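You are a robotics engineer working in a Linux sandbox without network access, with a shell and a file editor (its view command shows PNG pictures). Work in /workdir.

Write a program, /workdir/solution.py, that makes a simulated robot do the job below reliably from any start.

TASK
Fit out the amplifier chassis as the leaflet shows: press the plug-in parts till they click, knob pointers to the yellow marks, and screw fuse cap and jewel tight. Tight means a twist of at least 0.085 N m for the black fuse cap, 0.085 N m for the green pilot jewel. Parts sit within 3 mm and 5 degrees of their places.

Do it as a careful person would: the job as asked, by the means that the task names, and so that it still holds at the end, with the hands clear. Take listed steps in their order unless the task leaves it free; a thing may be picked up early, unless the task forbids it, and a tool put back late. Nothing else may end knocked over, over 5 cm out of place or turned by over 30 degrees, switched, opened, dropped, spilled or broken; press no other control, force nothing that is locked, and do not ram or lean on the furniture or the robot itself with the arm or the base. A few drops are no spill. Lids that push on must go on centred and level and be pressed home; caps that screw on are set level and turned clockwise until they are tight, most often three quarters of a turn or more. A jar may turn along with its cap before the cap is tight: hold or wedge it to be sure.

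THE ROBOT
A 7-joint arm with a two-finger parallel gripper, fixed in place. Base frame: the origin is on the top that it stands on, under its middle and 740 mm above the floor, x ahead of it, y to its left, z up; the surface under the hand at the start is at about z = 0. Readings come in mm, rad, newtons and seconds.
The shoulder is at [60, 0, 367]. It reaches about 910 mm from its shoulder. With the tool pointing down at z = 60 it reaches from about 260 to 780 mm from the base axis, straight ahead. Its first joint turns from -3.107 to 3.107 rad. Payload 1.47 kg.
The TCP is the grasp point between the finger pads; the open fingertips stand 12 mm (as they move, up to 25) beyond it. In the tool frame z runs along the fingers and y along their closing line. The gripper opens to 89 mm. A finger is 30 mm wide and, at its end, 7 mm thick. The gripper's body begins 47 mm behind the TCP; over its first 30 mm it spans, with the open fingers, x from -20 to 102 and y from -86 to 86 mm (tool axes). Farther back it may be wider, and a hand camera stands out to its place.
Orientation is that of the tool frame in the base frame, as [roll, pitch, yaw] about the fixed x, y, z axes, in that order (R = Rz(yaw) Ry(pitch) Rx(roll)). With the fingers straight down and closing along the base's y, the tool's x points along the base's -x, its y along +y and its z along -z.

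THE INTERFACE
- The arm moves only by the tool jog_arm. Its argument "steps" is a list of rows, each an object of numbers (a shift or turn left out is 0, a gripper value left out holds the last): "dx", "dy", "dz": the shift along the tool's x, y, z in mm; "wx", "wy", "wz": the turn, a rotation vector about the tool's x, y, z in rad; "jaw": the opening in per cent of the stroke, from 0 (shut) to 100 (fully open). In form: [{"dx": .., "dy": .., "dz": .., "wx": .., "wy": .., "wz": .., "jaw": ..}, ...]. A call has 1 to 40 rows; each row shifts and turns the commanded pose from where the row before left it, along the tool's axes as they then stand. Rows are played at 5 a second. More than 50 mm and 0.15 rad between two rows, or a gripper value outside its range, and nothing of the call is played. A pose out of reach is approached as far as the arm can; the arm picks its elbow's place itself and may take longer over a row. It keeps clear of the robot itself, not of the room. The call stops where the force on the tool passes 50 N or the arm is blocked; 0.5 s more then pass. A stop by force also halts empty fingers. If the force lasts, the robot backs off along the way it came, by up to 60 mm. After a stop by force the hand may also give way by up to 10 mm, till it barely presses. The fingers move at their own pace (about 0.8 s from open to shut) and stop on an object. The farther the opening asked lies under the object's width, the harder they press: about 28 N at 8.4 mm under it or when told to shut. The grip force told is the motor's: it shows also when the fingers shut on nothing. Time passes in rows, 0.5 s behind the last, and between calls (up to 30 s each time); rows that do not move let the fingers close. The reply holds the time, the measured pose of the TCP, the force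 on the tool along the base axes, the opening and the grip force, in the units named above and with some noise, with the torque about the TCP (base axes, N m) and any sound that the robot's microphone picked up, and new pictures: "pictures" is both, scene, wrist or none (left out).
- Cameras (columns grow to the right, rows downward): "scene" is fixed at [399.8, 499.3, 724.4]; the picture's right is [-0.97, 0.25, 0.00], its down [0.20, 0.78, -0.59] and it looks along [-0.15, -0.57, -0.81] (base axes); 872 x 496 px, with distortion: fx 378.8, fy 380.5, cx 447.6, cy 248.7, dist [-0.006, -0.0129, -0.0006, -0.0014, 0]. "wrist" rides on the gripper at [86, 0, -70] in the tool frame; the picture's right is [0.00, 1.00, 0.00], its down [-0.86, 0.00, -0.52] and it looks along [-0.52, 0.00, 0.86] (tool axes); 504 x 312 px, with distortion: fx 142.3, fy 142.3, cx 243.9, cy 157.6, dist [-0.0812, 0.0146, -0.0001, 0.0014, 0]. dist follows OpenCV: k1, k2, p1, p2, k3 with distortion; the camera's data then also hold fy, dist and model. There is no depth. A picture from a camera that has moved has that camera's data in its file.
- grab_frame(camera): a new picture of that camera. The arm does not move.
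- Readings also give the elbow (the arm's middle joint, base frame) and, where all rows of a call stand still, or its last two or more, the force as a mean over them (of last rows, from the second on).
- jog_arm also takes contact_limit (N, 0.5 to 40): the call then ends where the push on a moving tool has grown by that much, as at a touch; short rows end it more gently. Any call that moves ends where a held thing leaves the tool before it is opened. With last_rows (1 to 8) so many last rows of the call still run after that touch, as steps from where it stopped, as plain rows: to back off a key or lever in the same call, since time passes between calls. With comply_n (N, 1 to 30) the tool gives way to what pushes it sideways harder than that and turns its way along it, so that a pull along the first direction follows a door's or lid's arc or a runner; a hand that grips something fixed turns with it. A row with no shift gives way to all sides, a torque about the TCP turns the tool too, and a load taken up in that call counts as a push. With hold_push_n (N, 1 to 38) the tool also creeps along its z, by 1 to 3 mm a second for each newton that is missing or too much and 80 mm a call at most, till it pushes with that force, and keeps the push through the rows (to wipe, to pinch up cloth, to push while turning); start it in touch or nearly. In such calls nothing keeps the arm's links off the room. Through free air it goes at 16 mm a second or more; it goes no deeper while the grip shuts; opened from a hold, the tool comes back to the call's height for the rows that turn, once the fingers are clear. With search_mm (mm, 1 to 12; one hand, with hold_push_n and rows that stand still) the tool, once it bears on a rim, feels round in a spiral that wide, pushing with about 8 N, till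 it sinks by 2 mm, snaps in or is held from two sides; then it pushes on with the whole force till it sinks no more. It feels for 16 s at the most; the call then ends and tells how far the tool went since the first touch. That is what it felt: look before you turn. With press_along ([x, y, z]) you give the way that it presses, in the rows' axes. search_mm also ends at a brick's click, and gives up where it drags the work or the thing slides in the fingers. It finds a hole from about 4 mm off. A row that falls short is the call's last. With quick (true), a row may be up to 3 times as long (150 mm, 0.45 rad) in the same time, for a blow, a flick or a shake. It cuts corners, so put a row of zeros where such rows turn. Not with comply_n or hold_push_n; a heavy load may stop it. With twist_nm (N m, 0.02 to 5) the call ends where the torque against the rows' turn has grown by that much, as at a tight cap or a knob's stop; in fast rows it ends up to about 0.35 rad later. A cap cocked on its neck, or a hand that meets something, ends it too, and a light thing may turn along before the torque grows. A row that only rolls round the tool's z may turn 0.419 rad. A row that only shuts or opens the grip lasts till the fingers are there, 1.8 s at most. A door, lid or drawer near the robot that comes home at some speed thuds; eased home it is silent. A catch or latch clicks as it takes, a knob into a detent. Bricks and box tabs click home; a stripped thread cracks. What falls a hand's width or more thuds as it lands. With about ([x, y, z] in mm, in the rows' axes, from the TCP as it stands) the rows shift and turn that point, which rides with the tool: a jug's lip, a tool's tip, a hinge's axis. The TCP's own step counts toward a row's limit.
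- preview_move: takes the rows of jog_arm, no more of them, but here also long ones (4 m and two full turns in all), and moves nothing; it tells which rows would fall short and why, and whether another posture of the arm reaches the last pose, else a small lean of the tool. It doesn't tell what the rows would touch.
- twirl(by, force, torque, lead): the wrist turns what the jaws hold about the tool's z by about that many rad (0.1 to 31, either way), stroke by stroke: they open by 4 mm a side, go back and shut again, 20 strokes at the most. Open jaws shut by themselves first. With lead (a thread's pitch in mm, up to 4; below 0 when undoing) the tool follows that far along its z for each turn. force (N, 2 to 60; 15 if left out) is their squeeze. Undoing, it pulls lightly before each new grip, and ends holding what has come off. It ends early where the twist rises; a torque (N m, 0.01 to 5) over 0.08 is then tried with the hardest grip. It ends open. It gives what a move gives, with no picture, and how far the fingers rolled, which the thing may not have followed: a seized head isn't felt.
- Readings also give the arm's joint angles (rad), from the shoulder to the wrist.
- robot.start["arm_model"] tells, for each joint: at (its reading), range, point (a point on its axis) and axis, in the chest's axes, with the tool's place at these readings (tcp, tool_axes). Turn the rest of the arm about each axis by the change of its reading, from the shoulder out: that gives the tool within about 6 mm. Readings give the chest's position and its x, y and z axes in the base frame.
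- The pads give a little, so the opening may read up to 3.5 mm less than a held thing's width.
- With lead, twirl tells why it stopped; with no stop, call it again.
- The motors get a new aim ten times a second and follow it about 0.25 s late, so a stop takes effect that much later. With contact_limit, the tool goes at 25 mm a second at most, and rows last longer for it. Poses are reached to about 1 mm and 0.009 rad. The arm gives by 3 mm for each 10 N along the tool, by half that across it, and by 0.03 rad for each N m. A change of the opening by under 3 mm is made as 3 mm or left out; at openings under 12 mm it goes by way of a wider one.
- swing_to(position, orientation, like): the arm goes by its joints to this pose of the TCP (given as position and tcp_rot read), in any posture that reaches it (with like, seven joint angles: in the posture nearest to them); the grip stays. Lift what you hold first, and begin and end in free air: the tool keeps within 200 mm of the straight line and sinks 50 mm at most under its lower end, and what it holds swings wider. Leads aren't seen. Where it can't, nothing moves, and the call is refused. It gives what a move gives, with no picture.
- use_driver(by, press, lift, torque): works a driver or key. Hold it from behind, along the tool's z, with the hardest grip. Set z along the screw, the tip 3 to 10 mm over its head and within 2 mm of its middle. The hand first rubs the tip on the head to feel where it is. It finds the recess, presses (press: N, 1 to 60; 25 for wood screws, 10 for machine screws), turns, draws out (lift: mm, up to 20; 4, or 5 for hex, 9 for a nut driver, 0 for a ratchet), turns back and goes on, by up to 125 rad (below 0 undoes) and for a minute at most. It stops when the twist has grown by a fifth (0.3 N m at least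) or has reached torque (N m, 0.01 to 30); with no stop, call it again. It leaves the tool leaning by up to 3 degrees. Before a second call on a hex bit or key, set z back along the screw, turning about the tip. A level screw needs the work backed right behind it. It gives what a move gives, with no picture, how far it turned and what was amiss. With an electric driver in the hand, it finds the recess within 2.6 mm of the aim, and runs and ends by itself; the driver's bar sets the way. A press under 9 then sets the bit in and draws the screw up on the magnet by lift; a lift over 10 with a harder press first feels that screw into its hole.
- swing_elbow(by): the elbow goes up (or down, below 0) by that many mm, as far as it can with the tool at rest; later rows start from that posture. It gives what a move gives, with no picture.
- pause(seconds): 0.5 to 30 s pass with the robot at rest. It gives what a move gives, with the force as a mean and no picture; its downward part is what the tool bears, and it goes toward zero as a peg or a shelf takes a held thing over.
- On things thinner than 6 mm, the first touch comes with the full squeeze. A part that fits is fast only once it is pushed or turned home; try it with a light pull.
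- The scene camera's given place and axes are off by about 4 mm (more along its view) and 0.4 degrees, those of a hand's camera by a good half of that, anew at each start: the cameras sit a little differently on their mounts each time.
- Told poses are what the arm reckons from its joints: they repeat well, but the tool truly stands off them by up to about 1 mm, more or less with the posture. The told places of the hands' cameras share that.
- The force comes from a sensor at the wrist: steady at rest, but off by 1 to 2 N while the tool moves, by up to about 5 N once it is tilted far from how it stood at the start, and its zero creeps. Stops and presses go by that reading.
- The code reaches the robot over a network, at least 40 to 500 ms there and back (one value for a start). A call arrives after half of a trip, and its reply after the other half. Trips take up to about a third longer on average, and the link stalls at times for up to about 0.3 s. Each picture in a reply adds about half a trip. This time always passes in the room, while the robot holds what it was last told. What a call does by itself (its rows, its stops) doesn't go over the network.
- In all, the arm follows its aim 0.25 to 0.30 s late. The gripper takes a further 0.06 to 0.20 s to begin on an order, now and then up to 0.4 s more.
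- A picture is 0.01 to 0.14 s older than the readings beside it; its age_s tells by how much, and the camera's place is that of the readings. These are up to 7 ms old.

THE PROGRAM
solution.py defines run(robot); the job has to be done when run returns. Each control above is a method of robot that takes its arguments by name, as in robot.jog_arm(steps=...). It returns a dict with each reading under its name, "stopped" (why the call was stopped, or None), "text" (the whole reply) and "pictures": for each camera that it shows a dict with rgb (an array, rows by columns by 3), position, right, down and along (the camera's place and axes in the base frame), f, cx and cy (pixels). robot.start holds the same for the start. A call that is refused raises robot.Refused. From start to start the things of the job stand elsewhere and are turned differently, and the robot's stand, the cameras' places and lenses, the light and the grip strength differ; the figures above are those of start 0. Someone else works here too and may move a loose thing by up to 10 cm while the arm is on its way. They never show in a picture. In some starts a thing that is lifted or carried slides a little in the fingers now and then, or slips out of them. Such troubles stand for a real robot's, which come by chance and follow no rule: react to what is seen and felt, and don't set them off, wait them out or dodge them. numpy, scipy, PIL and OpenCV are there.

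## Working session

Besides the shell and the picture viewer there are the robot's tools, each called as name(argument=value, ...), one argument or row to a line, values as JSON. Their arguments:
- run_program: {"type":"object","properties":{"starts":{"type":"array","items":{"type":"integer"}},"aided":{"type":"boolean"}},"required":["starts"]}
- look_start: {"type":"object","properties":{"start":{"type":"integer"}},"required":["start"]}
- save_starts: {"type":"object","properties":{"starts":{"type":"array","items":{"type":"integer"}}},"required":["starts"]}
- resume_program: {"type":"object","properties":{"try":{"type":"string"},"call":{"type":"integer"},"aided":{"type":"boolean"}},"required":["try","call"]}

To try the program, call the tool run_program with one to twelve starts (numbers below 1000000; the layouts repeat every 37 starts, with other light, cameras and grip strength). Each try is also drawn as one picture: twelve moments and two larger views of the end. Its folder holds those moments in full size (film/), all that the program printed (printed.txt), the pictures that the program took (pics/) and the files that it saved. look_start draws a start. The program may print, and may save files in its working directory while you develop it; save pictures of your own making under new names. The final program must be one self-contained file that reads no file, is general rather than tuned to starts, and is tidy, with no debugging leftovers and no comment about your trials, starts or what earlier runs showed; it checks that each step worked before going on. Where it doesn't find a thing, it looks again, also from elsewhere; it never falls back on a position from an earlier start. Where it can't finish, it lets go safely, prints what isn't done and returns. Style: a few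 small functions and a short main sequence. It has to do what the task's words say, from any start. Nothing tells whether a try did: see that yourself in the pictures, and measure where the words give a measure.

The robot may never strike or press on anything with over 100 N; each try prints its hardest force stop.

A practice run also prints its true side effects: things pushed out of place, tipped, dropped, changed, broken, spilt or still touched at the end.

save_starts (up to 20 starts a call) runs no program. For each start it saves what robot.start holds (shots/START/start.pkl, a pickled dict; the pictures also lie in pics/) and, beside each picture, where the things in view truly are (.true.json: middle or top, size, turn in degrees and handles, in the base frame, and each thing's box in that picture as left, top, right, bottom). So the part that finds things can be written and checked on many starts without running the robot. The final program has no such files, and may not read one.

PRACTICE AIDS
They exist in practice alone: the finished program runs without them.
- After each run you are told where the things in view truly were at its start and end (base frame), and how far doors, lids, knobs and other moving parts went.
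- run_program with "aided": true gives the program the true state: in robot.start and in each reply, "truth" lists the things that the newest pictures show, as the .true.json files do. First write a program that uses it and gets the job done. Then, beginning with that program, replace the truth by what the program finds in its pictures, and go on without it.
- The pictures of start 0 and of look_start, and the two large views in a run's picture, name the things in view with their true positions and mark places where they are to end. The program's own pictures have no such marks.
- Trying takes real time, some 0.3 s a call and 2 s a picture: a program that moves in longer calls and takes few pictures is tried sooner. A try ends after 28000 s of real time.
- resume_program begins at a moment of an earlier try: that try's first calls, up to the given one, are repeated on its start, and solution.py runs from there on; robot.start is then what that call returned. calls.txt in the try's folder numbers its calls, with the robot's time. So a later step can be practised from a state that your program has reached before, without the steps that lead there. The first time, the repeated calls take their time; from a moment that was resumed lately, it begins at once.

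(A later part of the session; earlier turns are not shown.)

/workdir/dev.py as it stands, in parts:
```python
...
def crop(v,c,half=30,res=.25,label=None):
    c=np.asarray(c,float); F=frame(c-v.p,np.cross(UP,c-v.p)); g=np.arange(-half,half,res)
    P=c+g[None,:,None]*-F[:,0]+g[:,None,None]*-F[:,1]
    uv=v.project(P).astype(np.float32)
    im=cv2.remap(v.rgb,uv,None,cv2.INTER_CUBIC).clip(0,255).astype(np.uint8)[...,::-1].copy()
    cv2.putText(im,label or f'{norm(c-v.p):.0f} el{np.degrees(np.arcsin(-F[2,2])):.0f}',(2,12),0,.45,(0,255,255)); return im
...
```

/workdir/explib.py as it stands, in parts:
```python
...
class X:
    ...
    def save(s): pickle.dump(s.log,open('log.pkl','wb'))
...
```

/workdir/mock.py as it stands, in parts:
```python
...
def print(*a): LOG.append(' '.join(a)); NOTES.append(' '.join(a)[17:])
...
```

run_program(
  starts=[246,247,248,249,250,251,252,253,254,255,256,306],
)

```text
start 246: the program ran to its end; ended at 3326 s after 1522 calls; force stops 0; side effects: none; picture: runs/052_start246/film.png
truly, at the start (base frame, mm): amplifier chassis middle [263.0, 127.0, 51.0], turned -94.0 degrees; blue filter capacitor middle [252.0, -176.0, 49.0], turned -39.0 degrees; blue filter capacitor middle [194.0, -310.0, 31.0], turned 42.0 degrees; white cartridge fuse middle [147.0, -123.0, 21.0], turned -90.0 degrees; black-based output valve middle [332.0, -123.0, 53.0], turned -90.0 degrees; black-based output valve middle [332.0, -180.0, 53.0], turned -90.0 degrees; brown-based rectifier valve middle [332.0, -237.0, 56.0], turned -90.0 degrees; preamp valve middle [398.0, 511.0, 11.0], turned 140.0 degrees; screening can middle [371.0, 570.0, 14.0], turned 130.0 degrees; preamp valve middle [268.0, 440.0, 41.0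], turned -90.0 degrees; screening can middle [332.0, 440.0, 50.0], turned -90.0 degrees; preamp valve middle [268.0, 383.0, 41.0], turned -90.0 degrees; screening can middle [332.0, 383.0, 50.0], turned -90.0 degrees; cream pointer knob middle [207.0, 497.0, 28.0], turned -55.0 degrees; cream pointer knob middle [207.0, 383.0, 28.0], turned -110.0 degrees; cream pointer knob middle [138.0, 462.0, 28.0], turned -61.0 degrees
truly, at the end (base frame, mm): amplifier chassis middle [263.0, 127.0, 51.0], turned -94.0 degrees; blue filter capacitor middle [256.0, 105.0, 83.0], turned 27.0 degrees; blue filter capacitor middle [252.0, 40.0, 83.0], turned -162.0 degrees; black-based output valve middle [331.0, 191.0, 100.0], turned -74.0 degrees; black-based output valve middle [327.0, 126.0, 100.0], turned -26.0 degrees; brown-based rectifier valve middle [323.0, 59.0, 103.0], turned -41.0 degrees; screening can middle [263.0, 172.0, 84.0], turned -104.0 degrees; screening can middle [270.0, 282.0, 84.0], turned -133.0 degrees; screening can middle [266.0, 227.0, 84.0], turned -89.0 degrees; cream pointer knob middle [196.0, 176.0, 65.0], turned -96.0 degrees; cream pointer knob middle [192.0, 122.0, 65.0], turned -95.0 degrees; cream pointer knob middle [203.0, 286.0, 65.0], turned -94.0 degrees; cream pointer knob middle [199.0, 231.0, 65.0], turned -93.0 degrees; red link plug middle [241.0, -24.0, 66.0], turned -56.0 degrees; black fuse cap middle [181.0, -20.0, 75.0], turned 7.0 degrees; green pilot jewel middle [188.0, 47.0, 72.0], turned 112.0 degrees
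Trouble with the capacitor: the arm stopped in row 8: the held thing left the tool; the commanded pose is now the measured one.
Trouble with the jewel: the jewel has moved.
The chassis is fitted out.

start 247: the program ran to its end; ended at 2716 s after 1467 calls; force stops 0; side effects: none; picture: runs/052_start247/film.png
truly, at the start (base frame, mm): amplifier chassis middle [309.0, 166.0, 51.0], turned -89.0 degrees; blue filter capacitor middle [306.0, -137.0, 49.0], turned -155.0 degrees; blue filter capacitor middle [226.0, -270.0, 31.0], turned -112.0 degrees; black-based output valve middle [382.0, -73.0, 53.0], turned -90.0 degrees; black-based output valve middle [382.0, -130.0, 53.0], turned -90.0 degrees; brown-based rectifier valve middle [280.0, -249.0, 18.0], turned -128.0 degrees; preamp valve middle [432.0, 496.0, 10.0], turned -16.0 degrees; screening can middle [375.0, 547.0, 32.0], turned -50.0 degrees; preamp valve middle [318.0, 490.0, 41.0], turned -90.0 degrees; screening can middle [382.0, 490.0, 50.0], turned -90.0 degrees; preamp valve middle [318.0, 433.0, 41.0], turned -90.0 degrees; screening can middle [382.0, 433.0, 50.0], turned -90.0 degrees; cream pointer knob middle [257.0, 547.0, 28.0], turned -55.0 degrees; cream pointer knob middle [267.0, 422.0, 28.0], turned -74.0 degrees; cream pointer knob middle [197.0, 535.0, 28.0], turned -140.0 degrees; cream pointer knob middle [145.0, 459.0, 10.0], turned -168.0 degrees
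truly, at the end (base frame, mm): amplifier chassis middle [309.0, 166.0, 51.0], turned -89.0 degrees; blue filter capacitor middle [304.0, 145.0, 83.0], turned -92.0 degrees; blue filter capacitor middle [305.0, 79.0, 83.0], turned -47.0 degrees; black-based output valve middle [373.0, 171.0, 100.0], turned -56.0 degrees; black-based output valve middle [371.0, 236.0, 100.0], turned 34.0 degrees; brown-based rectifier valve middle [374.0, 104.0, 103.0], turned -77.0 degrees; screening can middle [305.0, 211.0, 84.0], turned -69.0 degrees; screening can middle [304.0, 266.0, 84.0], turned -134.0 degrees; screening can middle [302.0, 321.0, 84.0], turned -103.0 degrees; cream pointer knob middle [237.0, 265.0, 65.0], turned -88.0 degrees; cream pointer knob middle [235.0, 320.0, 65.0], turned -90.0 degrees; cream pointer knob middle [238.0, 210.0, 65.0], turned -87.0 degrees; cream pointer knob middle [239.0, 155.0, 65.0], turned -90.0 degrees; red link plug middle [300.0, 14.0, 66.0], turned -85.0 degrees; black fuse cap middle [241.0, 13.0, 75.0], turned 122.0 degrees; green pilot jewel middle [241.0, 80.0, 72.0], turned 76.0 degrees
Trouble with the preamp valve: the preamp valve has moved.
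The chassis is fitted out.

start 248: the program ran to its end; ended at 2990 s after 1590 calls; force stops 0; side effects: none; picture: runs/052_start248/film.png
truly, at the start (base frame, mm): amplifier chassis middle [270.0, 180.0, 51.0], turned -90.0 degrees; blue filter capacitor middle [323.0, -29.0, 45.0], turned -2.0 degrees; blue filter capacitor middle [400.0, -255.0, 31.0], turned 167.0 degrees; white cartridge fuse middle [197.0, -73.0, 21.0], turned -90.0 degrees; black-based output valve middle [382.0, -73.0, 53.0], turned -90.0 degrees; black-based output valve middle [382.0, -130.0, 53.0], turned -90.0 degrees; brown-based rectifier valve middle [264.0, -255.0, 18.0], turned 92.0 degrees; preamp valve middle [431.0, 554.0, 11.0], turned -88.0 degrees; screening can middle [471.0, 443.0, 14.0], turned 111.0 degrees; preamp valve middle [318.0, 490.0, 41.0], turned -90.0 degrees; screening can middle [382.0, 490.0, 50.0], turned -90.0 degrees; preamp valve middle [318.0, 433.0, 41.0], turned -90.0 degrees; screening can middle [382.0, 433.0, 50.0], turned -90.0 degrees; cream pointer knob middle [257.0, 547.0, 28.0], turned -55.0 degrees; cream pointer knob middle [167.0, 387.0, 12.0], turned 147.0 degrees; cream pointer knob middle [129.0, 613.0, 10.0], turned 178.0 degrees
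truly, at the end (base frame, mm): amplifier chassis middle [270.0, 180.0, 51.0], turned -90.0 degrees; blue filter capacitor middle [265.0, 93.0, 83.0], turned 175.0 degrees; blue filter capacitor middle [265.0, 157.0, 83.0], turned 141.0 degrees; black-based output valve middle [334.0, 183.0, 100.0], turned -10.0 degrees; black-based output valve middle [334.0, 248.0, 100.0], turned 4.0 degrees; brown-based rectifier valve middle [334.0, 116.0, 103.0], turned 117.0 degrees; screening can middle [267.0, 225.0, 84.0], turned 61.0 degrees; screening can middle [267.0, 335.0, 84.0], turned -102.0 degrees; screening can middle [267.0, 280.0, 84.0], turned -132.0 degrees; cream pointer knob middle [200.0, 280.0, 65.0], turned -90.0 degrees; cream pointer knob middle [200.0, 225.0, 65.0], turned -92.0 degrees; cream pointer knob middle [200.0, 170.0, 65.0], turned -90.0 degrees; cream pointer knob middle [200.0, 335.0, 65.0], turned -89.0 degrees; red link plug middle [258.0, 28.0, 66.0], turned -56.0 degrees; black fuse cap middle [198.0, 28.0, 75.0], turned 37.0 degrees; green pilot jewel middle [200.0, 95.0, 72.0], turned 14.0 degrees
Trouble with the knob: the fingers didn't get the knob.
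Trouble with the knob: the knob has moved.
The chassis is fitted out.

start 249: the program ran to its end; ended at 3312 s after 1533 calls; force stops 0; side effects: none; picture: runs/052_start249/film.png
truly, at the start (base frame, mm): amplifier chassis middle [270.0, 180.0, 51.0], turned -90.0 degrees; blue filter capacitor middle [333.0, -115.0, 49.0], turned -27.0 degrees; blue filter capacitor middle [274.0, -277.0, 31.0], turned -28.0 degrees; white cartridge fuse middle [197.0, -73.0, 21.0], turned -90.0 degrees; black-based output valve middle [382.0, -73.0, 53.0], turned -90.0 degrees; black-based output valve middle [382.0, -130.0, 53.0], turned -90.0 degrees; brown-based rectifier valve middle [405.0, -259.0, 18.0], turned -132.0 degrees; preamp valve middle [444.0, 514.0, 11.0], turned -123.0 degrees; screening can middle [381.0, 569.0, 32.0], turned -15.0 degrees; preamp valve middle [318.0, 490.0, 41.0], turned -90.0 degrees; screening can middle [367.0, 496.0, 32.0], turned -53.0 degrees; preamp valve middle [307.0, 388.0, 11.0], turned -71.0 degrees; screening can middle [382.0, 433.0, 50.0], turned -90.0 degrees; cream pointer knob middle [257.0, 547.0, 28.0], turned -55.0 degrees; cream pointer knob middle [194.0, 409.0, 28.0], turned -58.0 degrees; cream pointer knob middle [134.0, 570.0, 10.0], turned -103.0 degrees
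truly, at the end (base frame, mm): amplifier chassis middle [270.0, 180.0, 51.0], turned -90.0 degrees; blue filter capacitor middle [265.0, 158.0, 83.0], turned 37.0 degrees; blue filter capacitor middle [265.0, 93.0, 83.0], turned -84.0 degrees; black-based output valve middle [334.0, 183.0, 100.0], turned -41.0 degrees; black-based output valve middle [334.0, 248.0, 100.0], turned 4.0 degrees; brown-based rectifier valve middle [334.0, 116.0, 103.0], turned -77.0 degrees; screening can middle [267.0, 280.0, 84.0], turned 4.0 degrees; screening can middle [267.0, 225.0, 84.0], turned 1.0 degrees; screening can middle [267.0, 335.0, 84.0], turned -33.0 degrees; cream pointer knob middle [200.0, 280.0, 65.0], turned -89.0 degrees; cream pointer knob middle [200.0, 225.0, 65.0], turned -90.0 degrees; cream pointer knob middle [200.0, 335.0, 65.0], turned -90.0 degrees; cream pointer knob middle [200.0, 170.0, 65.0], turned -89.0 degrees; red link plug middle [258.0, 28.0, 66.0], turned -56.0 degrees; black fuse cap middle [198.0, 28.0, 75.0], turned -124.0 degrees; green pilot jewel middle [200.0, 95.0, 72.0], turned 31.0 degrees
Trouble with the jewel: the jewel can't be made out.
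Trouble with the knob: the knob has moved.
The chassis is fitted out.

start 250: the program ran to its end; ended at 3055 s after 1428 calls; force stops 0; side effects: none; picture: runs/052_start250/film.png
truly, at the start (base frame, mm): amplifier chassis middle [270.0, 230.0, 51.0], turned -90.0 degrees; blue filter capacitor middle [313.0, 3.0, 49.0], turned 137.0 degrees; blue filter capacitor middle [375.0, -225.0, 31.0], turned 4.0 degrees; white cartridge fuse middle [197.0, -23.0, 21.0], turned -90.0 degrees; black-based output valve middle [382.0, -23.0, 53.0], turned -90.0 degrees; black-based output valve middle [382.0, -80.0, 53.0], turned -90.0 degrees; brown-based rectifier valve middle [302.0, -205.0, 18.0], turned -72.0 degrees; preamp valve middle [334.0, 653.0, 11.0], turned -15.0 degrees; screening can middle [457.0, 641.0, 14.0], turned 105.0 degrees; preamp valve middle [318.0, 540.0, 41.0], turned -90.0 degrees; screening can middle [382.0, 540.0, 50.0], turned -90.0 degrees; preamp valve middle [318.0, 483.0, 41.0], turned -90.0 degrees; screening can middle [364.0, 468.0, 32.0], turned 59.0 degrees; cream pointer knob middle [257.0, 597.0, 28.0], turned -55.0 degrees; cream pointer knob middle [202.0, 478.0, 28.0], turned -134.0 degrees; cream pointer knob middle [145.0, 562.0, 10.0], turned -152.0 degrees
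truly, at the end (base frame, mm): amplifier chassis middle [270.0, 230.0, 51.0], turned -90.0 degrees; blue filter capacitor middle [265.0, 207.0, 83.0], turned -159.0 degrees; blue filter capacitor middle [266.0, 143.0, 83.0], turned -52.0 degrees; black-based output valve middle [334.0, 298.0, 100.0], turned -5.0 degrees; black-based output valve middle [334.0, 233.0, 100.0], turned 156.0 degrees; brown-based rectifier valve middle [334.0, 166.0, 103.0], turned -41.0 degrees; screening can middle [267.0, 330.0, 84.0], turned -1.0 degrees; screening can middle [267.0, 385.0, 84.0], turned -136.0 degrees; screening can middle [267.0, 275.0, 84.0], turned 44.0 degrees; cream pointer knob middle [200.0, 219.0, 65.0], turned -89.0 degrees; cream pointer knob middle [200.0, 384.0, 65.0], turned -89.0 degrees; cream pointer knob middle [200.0, 274.0, 65.0], turned -90.0 degrees; cream pointer knob middle [200.0, 329.0, 65.0], turned -89.0 degrees; red link plug middle [258.0, 78.0, 66.0], turned -26.0 degrees; black fuse cap middle [198.0, 77.0, 75.0], turned 146.0 degrees; green pilot jewel middle [200.0, 144.0, 72.0], turned 114.0 degrees
The chassis is fitted out.

start 251: the program ran to its end; ended at 2855 s after 1436 calls; force stops 0; side effects: none; picture: runs/052_start251/film.png
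truly, at the start (base frame, mm): amplifier chassis middle [275.0, 169.0, 51.0], turned -88.0 degrees; blue filter capacitor middle [332.0, -109.0, 49.0], turned 157.0 degrees; blue filter capacitor middle [340.0, -258.0, 31.0], turned 1.0 degrees; white cartridge fuse middle [197.0, -73.0, 21.0], turned -90.0 degrees; black-based output valve middle [382.0, -73.0, 53.0], turned -90.0 degrees; black-based output valve middle [382.0, -130.0, 53.0], turned -90.0 degrees; brown-based rectifier valve middle [272.0, -246.0, 18.0], turned -48.0 degrees; preamp valve middle [466.0, 560.0, 11.0], turned -107.0 degrees; screening can middle [341.0, 614.0, 14.0], turned 116.0 degrees; preamp valve middle [318.0, 490.0, 41.0], turned -90.0 degrees; screening can middle [382.0, 490.0, 50.0], turned -90.0 degrees; preamp valve middle [318.0, 433.0, 41.0], turned -90.0 degrees; screening can middle [401.0, 431.0, 32.0], turned 96.0 degrees; cream pointer knob middle [257.0, 547.0, 28.0], turned -55.0 degrees; cream pointer knob middle [257.0, 433.0, 28.0], turned -110.0 degrees; cream pointer knob middle [128.0, 506.0, 10.0], turned 170.0 degrees
truly, at the end (base frame, mm): amplifier chassis middle [275.0, 169.0, 51.0], turned -88.0 degrees; blue filter capacitor middle [272.0, 81.0, 83.0], turned 116.0 degrees; blue filter capacitor middle [270.0, 147.0, 83.0], turned -54.0 degrees; black-based output valve middle [339.0, 174.0, 100.0], turned -41.0 degrees; black-based output valve middle [337.0, 239.0, 100.0], turned 153.0 degrees; brown-based rectifier valve middle [341.0, 107.0, 103.0], turned -96.0 degrees; screening can middle [269.0, 269.0, 84.0], turned -50.0 degrees; screening can middle [267.0, 324.0, 84.0], turned -26.0 degrees; screening can middle [270.0, 214.0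, 84.0], turned -84.0 degrees; cream pointer knob middle [203.0, 212.0, 65.0], turned -88.0 degrees; cream pointer knob middle [202.0, 267.0, 65.0], turned -89.0 degrees; cream pointer knob middle [200.0, 322.0, 65.0], turned -88.0 degrees; cream pointer knob middle [205.0, 157.0, 65.0], turned -89.0 degrees; red link plug middle [267.0, 17.0, 66.0], turned -56.0 degrees; black fuse cap middle [207.0, 15.0, 75.0], turned 33.0 degrees; green pilot jewel middle [207.0, 82.0, 72.0], turned -4.0 degrees
The chassis is fitted out.

start 252: the program ran to its end; ended at 3401 s after 1733 calls; force stops 0; side effects: none; picture: runs/052_start252/film.png
truly, at the start (base frame, mm): amplifier chassis middle [318.0, -64.0, 51.0], turned -135.0 degrees; blue filter capacitor middle [171.0, -273.0, 49.0], turned -134.0 degrees; blue filter capacitor middle [143.0, -395.0, 49.0], turned -10.0 degrees; black-based output valve middle [217.0, -318.0, 53.0], turned -134.0 degrees; black-based output valve middle [177.0, -359.0, 53.0], turned -134.0 degrees; brown-based rectifier valve middle [-20.0, -388.0, 18.0], turned 105.0 degrees; preamp valve middle [743.0, 122.0, 11.0], turned 84.0 degrees; screening can middle [614.0, -54.0, 14.0], turned 83.0 degrees; preamp valve middle [571.0, 122.0, 41.0], turned -135.0 degrees; screening can middle [617.0, 76.0, 50.0], turned -135.0 degrees; screening can middle [549.0, -11.0, 24.0], turned -172.0 degrees; cream pointer knob middle [569.0, 205.0, 28.0], turned -100.0 degrees; cream pointer knob middle [515.0, 124.0, 28.0], turned -30.0 degrees; cream pointer knob middle [538.0, 302.0, 10.0], turned -30.0 degrees; cream pointer knob middle [446.0, 235.0, 10.0], turned 62.0 degrees; red link plug middle [127.0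, -231.0, 24.0], turned -134.0 degrees
truly, at the end (base frame, mm): amplifier chassis middle [318.0, -64.0, 51.0], turned -135.0 degrees; blue filter capacitor middle [299.0, -76.0, 83.0], turned 65.0 degrees; blue filter capacitor middle [253.0, -122.0, 83.0], turned 48.0 degrees; black-based output valve middle [366.0, -107.0, 100.0], turned -85.0 degrees; black-based output valve middle [412.0, -61.0, 100.0], turned -40.0 degrees; brown-based rectifier valve middle [318.0, -154.0, 103.0], turned -110.0 degrees; screening can middle [387.0, 9.0, 84.0], turned -24.0 degrees; screening can middle [426.0, 48.0, 84.0], turned -137.0 degrees; screening can middle [348.0, -30.0, 84.0], turned -133.0 degrees; cream pointer knob middle [339.0, 57.0, 65.0], turned -136.0 degrees; cream pointer knob middle [378.0, 95.0, 65.0], turned -135.0 degrees; cream pointer knob middle [262.0, -21.0, 65.0], turned -134.0 degrees; cream pointer knob middle [300.0, 18.0, 65.0], turned -135.0 degrees; red link plug middle [202.0, -163.0, 66.0], turned -146.0 degrees; black fuse cap middle [160.0, -120.0, 75.0], turned 147.0 degrees; green pilot jewel middle [209.0, -74.0, 72.0], turned -37.0 degrees
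Trouble with the capacitor: the arm stopped in row 8: the held thing left the tool; the commanded pose is now the measured one.
The chassis is fitted out.

start 253: the program ran to its end; ended at 2860 s after 1479 calls; force stops 0; side effects: none; picture: runs/052_start253/film.png
truly, at the start (base frame, mm): amplifier chassis middle [255.0, 269.0, 51.0], turned -93.0 degrees; blue filter capacitor middle [318.0, 27.0, 49.0], turned -90.0 degrees; blue filter capacitor middle [268.0, -186.0, 31.0], turned 142.0 degrees; black-based output valve middle [382.0, 27.0, 53.0], turned -90.0 degrees; black-based output valve middle [382.0, -30.0, 53.0], turned -90.0 degrees; brown-based rectifier valve middle [412.0, -177.0, 18.0], turned -148.0 degrees; preamp valve middle [455.0, 621.0, 11.0], turned 174.0 degrees; screening can middle [452.0, 672.0, 14.0], turned 161.0 degrees; preamp valve middle [318.0, 590.0, 41.0], turned -90.0 degrees; screening can middle [382.0, 590.0, 50.0], turned -90.0 degrees; preamp valve middle [318.0, 533.0, 41.0], turned -90.0 degrees; screening can middle [382.0, 533.0, 50.0], turned -90.0 degrees; cream pointer knob middle [257.0, 647.0, 28.0], turned -55.0 degrees; cream pointer knob middle [277.0, 471.0, 10.0], turned -114.0 degrees; cream pointer knob middle [99.0, 608.0, 12.0], turned -100.0 degrees; cream pointer knob middle [139.0, 692.0, 10.0], turned 12.0 degrees
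truly, at the end (base frame, mm): amplifier chassis middle [255.0, 269.0, 51.0], turned -93.0 degrees; blue filter capacitor middle [249.0, 248.0, 83.0], turned -71.0 degrees; blue filter capacitor middle [246.0, 183.0, 83.0], turned -91.0 degrees; black-based output valve middle [322.0, 334.0, 100.0], turned -72.0 degrees; black-based output valve middle [319.0, 269.0, 100.0], turned 125.0 degrees; brown-based rectifier valve middle [316.0, 202.0, 103.0], turned -30.0 degrees; screening can middle [254.0, 314.0, 84.0], turned 34.0 degrees; screening can middle [257.0, 369.0, 84.0], turned -179.0 degrees; screening can middle [259.0, 424.0, 84.0], turned -70.0 degrees; cream pointer knob middle [190.0, 372.0, 65.0], turned -90.0 degrees; cream pointer knob middle [187.0, 317.0, 65.0], turned -95.0 degrees; cream pointer knob middle [185.0, 262.0, 65.0], turned -94.0 degrees; cream pointer knob middle [192.0, 427.0, 65.0], turned -91.0 degrees; red link plug middle [236.0, 118.0, 66.0], turned -71.0 degrees; black fuse cap middle [176.0, 121.0, 75.0], turned -139.0 degrees; green pilot jewel middle [181.0, 187.0, 72.0], turned -107.0 degrees
The chassis is fitted out.

start 254: the program ran to its end; ended at 3510 s after 1529 calls; force stops 0; side effects: none; picture: runs/052_start254/film.png
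truly, at the start (base frame, mm): amplifier chassis middle [315.0, 65.0, 51.0], turned -88.0 degrees; blue filter capacitor middle [313.0, -219.0, 49.0], turned -6.0 degrees; blue filter capacitor middle [309.0, -283.0, 49.0], turned -80.0 degrees; black-based output valve middle [382.0, -173.0, 53.0], turned -90.0 degrees; black-based output valve middle [382.0, -230.0, 53.0], turned -90.0 degrees; brown-based rectifier valve middle [357.0, -371.0, 18.0], turned 47.0 degrees; preamp valve middle [445.0, 419.0, 11.0], turned 153.0 degrees; screening can middle [456.0, 503.0, 14.0], turned 129.0 degrees; preamp valve middle [318.0, 390.0, 41.0], turned -90.0 degrees; screening can middle [382.0, 390.0, 50.0], turned -90.0 degrees; preamp valve middle [318.0, 333.0, 41.0], turned -90.0 degrees; screening can middle [382.0, 333.0, 50.0], turned -90.0 degrees; cream pointer knob middle [257.0, 447.0, 28.0], turned -55.0 degrees; cream pointer knob middle [259.0, 318.0, 28.0], turned -55.0 degrees; cream pointer knob middle [136.0, 457.0, 10.0], turned 20.0 degrees; cream pointer knob middle [118.0, 376.0, 10.0], turned 86.0 degrees
truly, at the end (base frame, mm): amplifier chassis middle [315.0, 64.0, 51.0], turned -88.0 degrees; blue filter capacitor middle [311.0, 42.0, 83.0], turned 62.0 degrees; blue filter capacitor middle [314.0, -22.0, 83.0], turned 59.0 degrees; black-based output valve middle [379.0, 70.0, 100.0], turned -41.0 degrees; black-based output valve middle [376.0, 135.0, 100.0], turned -41.0 degrees; brown-based rectifier valve middle [382.0, 3.0, 103.0], turned -94.0 degrees; screening can middle [310.0, 109.0, 84.0], turned -105.0 degrees; screening can middle [306.0, 219.0, 84.0], turned -87.0 degrees; screening can middle [308.0, 164.0, 84.0],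 turned -132.0 degrees; cream pointer knob middle [241.0, 161.0, 65.0], turned -86.0 degrees; cream pointer knob middle [243.0, 106.0, 65.0], turned -91.0 degrees; cream pointer knob middle [246.0, 51.0, 65.0], turned -87.0 degrees; cream pointer knob middle [239.0, 216.0, 65.0], turned -89.0 degrees; red link plug middle [310.0, -88.0, 66.0], turned -71.0 degrees; black fuse cap middle [250.0, -91.0, 75.0], turned 169.0 degrees; green pilot jewel middle [249.0, -24.0, 72.0], turned 164.0 degrees
The chassis is fitted out.

start 255: the program ran to its end; ended at 3140 s after 1584 calls; force stops 0; side effects: none; picture: runs/052_start255/film.png
truly, at the start (base frame, mm): amplifier chassis middle [250.0, 224.0, 51.0], turned -86.0 degrees; blue filter capacitor middle [306.0, -25.0, 49.0], turned 51.0 degrees; blue filter capacitor middle [270.0, -218.0, 31.0], turned 108.0 degrees; black-based output valve middle [382.0, -23.0, 53.0], turned -90.0 degrees; black-based output valve middle [382.0, -80.0, 53.0], turned -90.0 degrees; brown-based rectifier valve middle [423.0, -211.0, 18.0], turned -90.0 degrees; preamp valve middle [320.0, 657.0, 11.0], turned -67.0 degrees; screening can middle [449.0, 582.0, 14.0], turned 105.0 degrees; preamp valve middle [318.0, 540.0, 41.0], turned -90.0 degrees; screening can middle [387.0, 531.0, 32.0], turned 49.0 degrees; preamp valve middle [318.0, 483.0, 41.0], turned -90.0 degrees; screening can middle [372.0, 465.0, 32.0], turned 95.0 degrees; cream pointer knob middle [257.0, 597.0, 28.0], turned -55.0 degrees; cream pointer knob middle [231.0, 545.0, 28.0], turned 46.0 degrees; cream pointer knob middle [142.0, 554.0, 10.0], turned -91.0 degrees; cream pointer knob middle [150.0, 624.0, 16.0],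 turned -81.0 degrees
truly, at the end (base frame, mm): amplifier chassis middle [250.0, 224.0, 51.0], turned -86.0 degrees; blue filter capacitor middle [251.0, 137.0, 83.0], turned 71.0 degrees; blue filter capacitor middle [247.0, 202.0, 83.0], turned -173.0 degrees; black-based output valve middle [310.0, 296.0, 100.0], turned -27.0 degrees; black-based output valve middle [314.0, 231.0, 100.0], turned 124.0 degrees; brown-based rectifier valve middle [318.0, 164.0, 103.0], turned -32.0 degrees; screening can middle [244.0, 269.0, 84.0], turned -55.0 degrees; screening can middle [237.0, 379.0, 84.0], turned 6.0 degrees; screening can middle [241.0, 324.0, 84.0], turned -79.0 degrees; cream pointer knob middle [177.0, 264.0, 65.0], turned -87.0 degrees; cream pointer knob middle [170.0, 374.0, 65.0], turned -85.0 degrees; cream pointer knob middle [174.0, 319.0, 65.0], turned -86.0 degrees; cream pointer knob middle [181.0, 210.0, 65.0], turned -84.0 degrees; red link plug middle [248.0, 72.0, 66.0], turned -101.0 degrees; black fuse cap middle [188.0, 68.0, 75.0], turned 89.0 degrees; green pilot jewel middle [186.0, 135.0, 72.0], turned 108.0 degrees
Trouble with the knob: the knob has moved.
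The chassis is fitted out.

start 256: the program ran to its end; ended at 2813 s after 1408 calls; force stops 0; side effects: none; picture: runs/052_start256/film.png
truly, at the start (base frame, mm): amplifier chassis middle [270.0, 180.0, 51.0], turned -90.0 degrees; blue filter capacitor middle [403.0, 3.0, 31.0], turned 62.0 degrees; blue filter capacitor middle [274.0, -168.0, 49.0], turned 51.0 degrees; black-based output valve middle [382.0, -73.0, 53.0], turned -90.0 degrees; black-based output valve middle [382.0, -130.0, 53.0], turned -90.0 degrees; brown-based rectifier valve middle [390.0, -274.0, 18.0], turned 95.0 degrees; preamp valve middle [408.0, 613.0, 11.0], turned 0.0 degrees; screening can middle [329.0, 554.0, 32.0], turned -14.0 degrees; preamp valve middle [318.0, 490.0, 41.0], turned -90.0 degrees; screening can middle [382.0, 490.0, 50.0], turned -90.0 degrees; preamp valve middle [331.0, 388.0, 11.0], turned -12.0 degrees; screening can middle [382.0, 433.0, 50.0], turned -90.0 degrees; cream pointer knob middle [257.0, 547.0, 28.0], turned -55.0 degrees; cream pointer knob middle [243.0, 485.0, 28.0], turned -1.0 degrees; cream pointer knob middle [117.0, 440.0, 10.0], turned -80.0 degrees; cream pointer knob middle [172.0, 440.0, 28.0], turned 47.0 degrees
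truly, at the end (base frame, mm): amplifier chassis middle [270.0, 180.0, 51.0], turned -90.0 degrees; blue filter capacitor middle [265.0, 92.0, 83.0], turned 140.0 degrees; blue filter capacitor middle [264.0, 158.0, 83.0], turned 116.0 degrees; black-based output valve middle [334.0, 183.0, 100.0], turned -41.0 degrees; black-based output valve middle [334.0, 248.0, 100.0], turned -41.0 degrees; brown-based rectifier valve middle [334.0, 116.0, 103.0], turned -89.0 degrees; screening can middle [267.0, 225.0, 84.0], turned -82.0 degrees; screening can middle [267.0, 280.0, 84.0], turned -164.0 degrees; screening can middle [267.0, 335.0, 84.0], turned -12.0 degrees; cream pointer knob middle [200.0, 225.0, 65.0], turned -90.0 degrees; cream pointer knob middle [200.0, 170.0, 65.0], turned -90.0 degrees; cream pointer knob middle [200.0, 335.0, 65.0], turned -90.0 degrees; cream pointer knob middle [200.0, 280.0, 65.0], turned -92.0 degrees; red link plug middle [258.0, 28.0, 66.0], turned -71.0 degrees; black fuse cap middle [198.0, 28.0, 75.0], turned 41.0 degrees; green pilot jewel middle [200.0, 95.0, 72.0], turned 28.0 degrees
The chassis is fitted out.

start 306: the program ran to its end; ended at 3122 s after 1858 calls; force stops 0; side effects: none; picture: runs/052_start306/film.png
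truly, at the start (base frame, mm): amplifier chassis middle [245.0, 175.0, 51.0], turned -95.0 degrees; blue filter capacitor middle [307.0, -126.0, 49.0], turned 53.0 degrees; blue filter capacitor middle [409.0, -252.0, 31.0], turned 121.0 degrees; white cartridge fuse middle [197.0, -73.0, 21.0], turned -90.0 degrees; black-based output valve middle [382.0, -73.0, 53.0], turned -90.0 degrees; black-based output valve middle [382.0, -130.0, 53.0], turned -90.0 degrees; brown-based rectifier valve middle [272.0, -298.0, 18.0], turned -19.0 degrees; preamp valve middle [443.0, 605.0, 11.0], turned 31.0 degrees; screening can middle [385.0, 631.0, 14.0], turned 32.0 degrees; preamp valve middle [318.0, 490.0, 41.0], turned -90.0 degrees; screening can middle [382.0, 490.0, 50.0], turned -90.0 degrees; preamp valve middle [318.0, 433.0, 41.0], turned -90.0 degrees; screening can middle [422.0, 391.0, 14.0], turned -48.0 degrees; cream pointer knob middle [257.0, 547.0, 28.0], turned -55.0 degrees; cream pointer knob middle [177.0, 408.0, 28.0], turned -30.0 degrees; cream pointer knob middle [101.0, 444.0, 10.0], turned -49.0 degrees
truly, at the end (base frame, mm): amplifier chassis middle [245.0, 175.0, 51.0], turned -95.0 degrees; blue filter capacitor middle [238.0, 153.0, 83.0], turned 177.0 degrees; blue filter capacitor middle [233.0, 89.0, 83.0], turned -114.0 degrees; black-based output valve middle [314.0, 238.0, 100.0], turned 19.0 degrees; black-based output valve middle [309.0, 173.0, 100.0], turned -26.0 degrees; brown-based rectifier valve middle [303.0, 106.0, 103.0], turned 86.0 degrees; screening can middle [246.0, 220.0, 84.0], turned -131.0 degrees; screening can middle [255.0, 330.0, 84.0], turned -85.0 degrees; screening can middle [250.0, 275.0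, 84.0], turned -57.0 degrees; cream pointer knob middle [184.0, 281.0, 65.0], turned -95.0 degrees; cream pointer knob middle [188.0, 336.0, 65.0], turned -94.0 degrees; cream pointer knob middle [179.0, 226.0, 65.0], turned -92.0 degrees; cream pointer knob middle [174.0, 171.0, 65.0], turned -94.0 degrees; red link plug middle [220.0, 25.0, 66.0], turned -145.0 degrees; black fuse cap middle [160.0, 30.0, 75.0], turned 27.0 degrees; green pilot jewel middle [168.0, 97.0, 72.0], turned 67.0 degrees
The chassis is fitted out.
```

```bash
cd /workdir && cmp solution.py old/solution_052.py && echo same && ls runs/052_start246 runs/052_start246/film && cat chk.py | head -40 && head -5 runs/052_start246/calls.txt | cut -c1-250
```

```text
same
runs/052_start246:
calls.txt
film
film.png
pics
printed.txt
solution.py

runs/052_start246/film:
00_0s.png
01_72s.png
02_175s.png
03_277s.png
04_530s.png
05_820s.png
06_1130s.png
07_1542s.png
08_2114s.png
09_2479s.png
10_2894s.png
11_3326s.png
import sys,re,glob,subprocess
# per seat: did it click / get tight
for d in sorted(glob.glob(f'runs/{sys.argv[1]}_*')):
    t=open(d+'/trace.txt').read(); out=[]
    for part in re.split(r'\[\d+\] fit \[',t)[1:]:
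        name=part.split(' (')[0]; last=part[part.rfind('~insert'):]
        if name in('capacitor','fuse'): m=re.findall(r'~(-?\d+\.\d)/\d+',last); out.append(f'{name[:3]}:{m[-1] if m else "?"}')
        elif name in('fuse cap','jewel'): tw=re.findall(r'~(-?\d+)\n',last); T=re.findall(r'~T(-?\d+\.\d)',last); out.append(f'{name[-3:]}:{",".join(tw[-3:])}@{T[-1:]}')
        else:
            m=re.findall(r'snap ?\n(?:\[\d+\] ~(-?\d+\.\d)/(\d+))?',last); out.append(f'{name[:3]}:{m[-1][1] or "s"}' if m else f'{name[:3]}:NOCLICK')
    print(d[-3:],' '.join(out))
1 1.1 s jog_arm
2 2.9 s swing_to
3 3.3 s grab_frame
4 6.1 s swing_to
5 8.4 s swing_to
```

View /workdir/runs/052_start246/film.png

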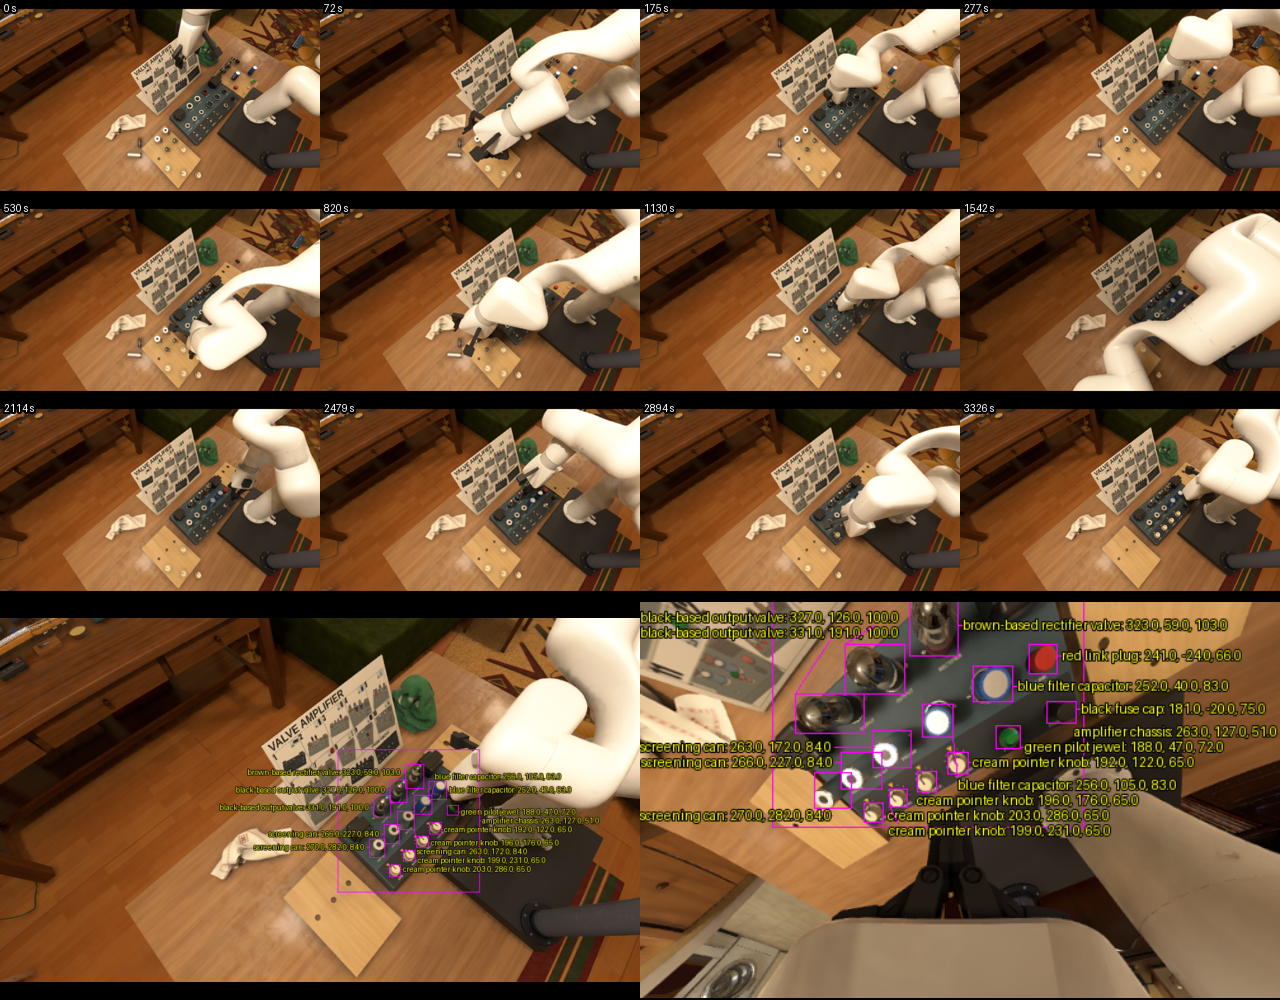

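```bash
cd /workdir && python3 - <<'E'
from PIL import Image, ImageDraw
import glob
starts=[247,248,249,250,251,252,253,254,255,256,306]
for name,group in (('a',starts[:6]),('b',starts[6:])):
    M=Image.new('RGB',(1744,496*3))
    for i,s in enumerate(group):
        f=sorted(glob.glob(f'runs/052_start{s}/film/*.png'))[-1]
        im=Image.open(f).convert('RGB'); print(s,f,im.size)
        im=im.resize((872,496)); ImageDraw.Draw(im).text((6,6),str(s),fill=(255,255,0))
        M.paste(im,(872*(i%2),496*(i//2)))
    M.save(f'v/end52_{name}.png')
M=Image.new('RGB',(640*3,400*4))
for i,s in enumerate([246]+starts):
    im=Image.open(f'runs/052_start{s}/film.png').convert('RGB').crop((640,600,1280,1000)); ImageDraw.Draw(im).text((6,385),str(s),fill=(0,255,255))
    M.paste(im,(640*(i%3),400*(i//3)))
M.save('v/end52_w.png')
E
for s in 246 247 248 249 250 251 252 253 254 255 256 306; do cmp solution.py runs/052_start$s/solution.py; done; grep -v -E "^[0-9]+ [0-9.]+ s [a-z_]+$" runs/052_start246/calls.txt | head
```

```text
247 runs/052_start247/film/11_2716s.png (640, 400)
248 runs/052_start248/film/11_2990s.png (640, 400)
249 runs/052_start249/film/11_3312s.png (640, 400)
250 runs/052_start250/film/11_3055s.png (640, 400)
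251 runs/052_start251/film/11_2855s.png (640, 400)
252 runs/052_start252/film/11_3401s.png (640, 400)
253 runs/052_start253/film/11_2860s.png (640, 400)
254 runs/052_start254/film/11_3510s.png (640, 400)
255 runs/052_start255/film/11_3140s.png (640, 400)
256 runs/052_start256/film/11_2813s.png (640, 400)
306 runs/052_start306/film/11_3122s.png (640, 400)
```

View /workdir/v/end52_w.png

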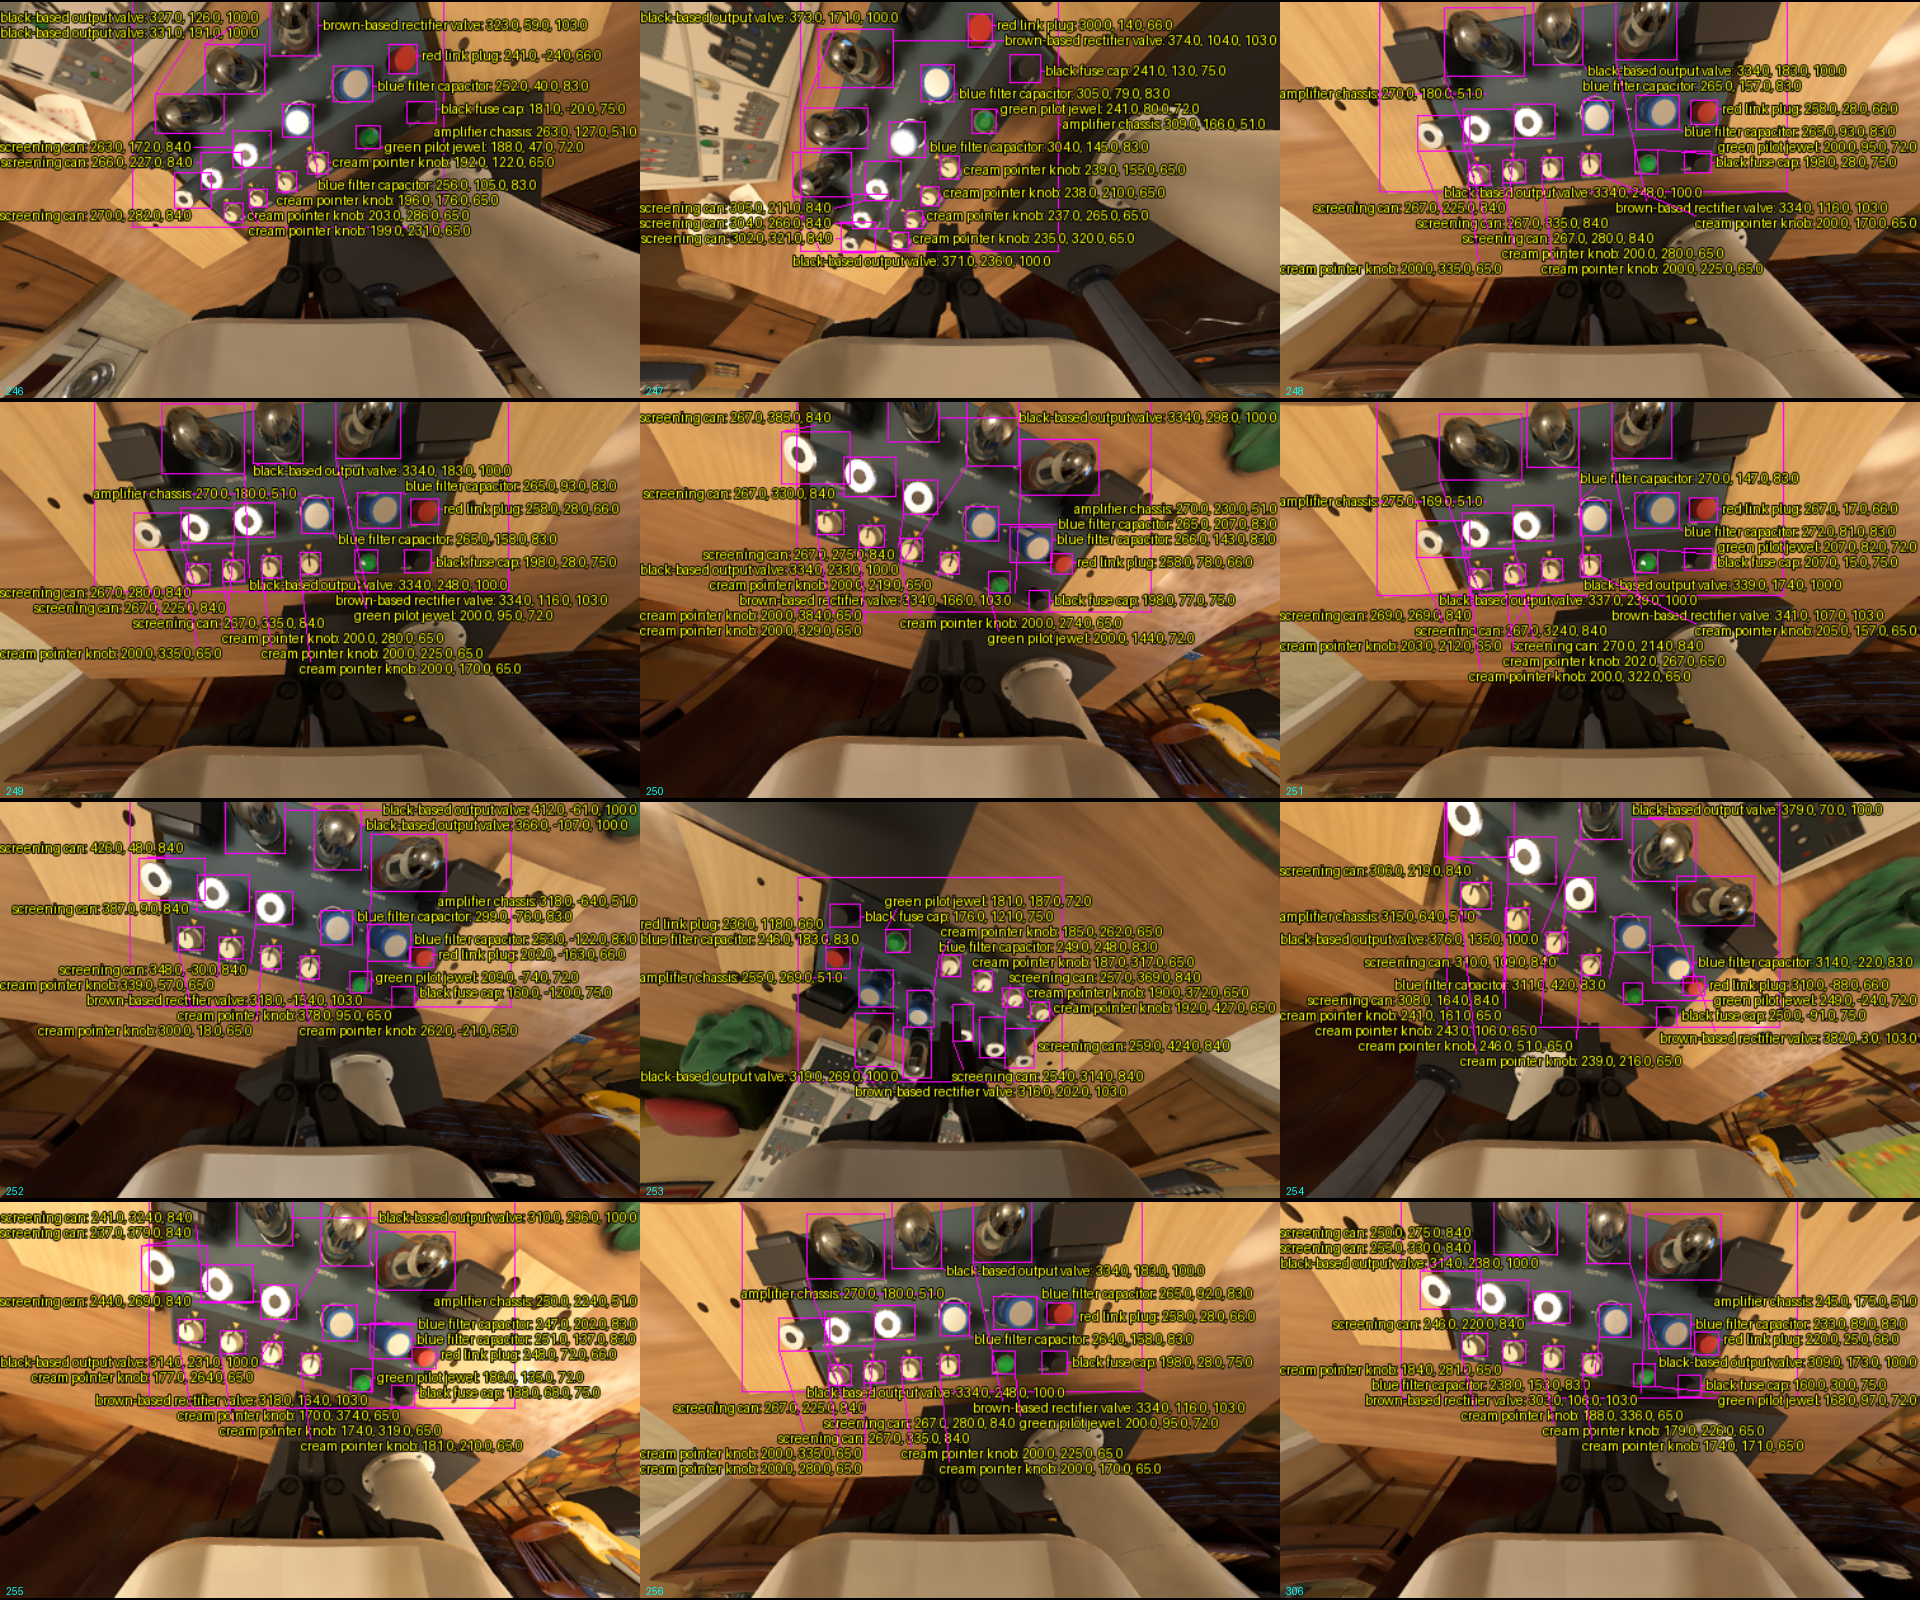

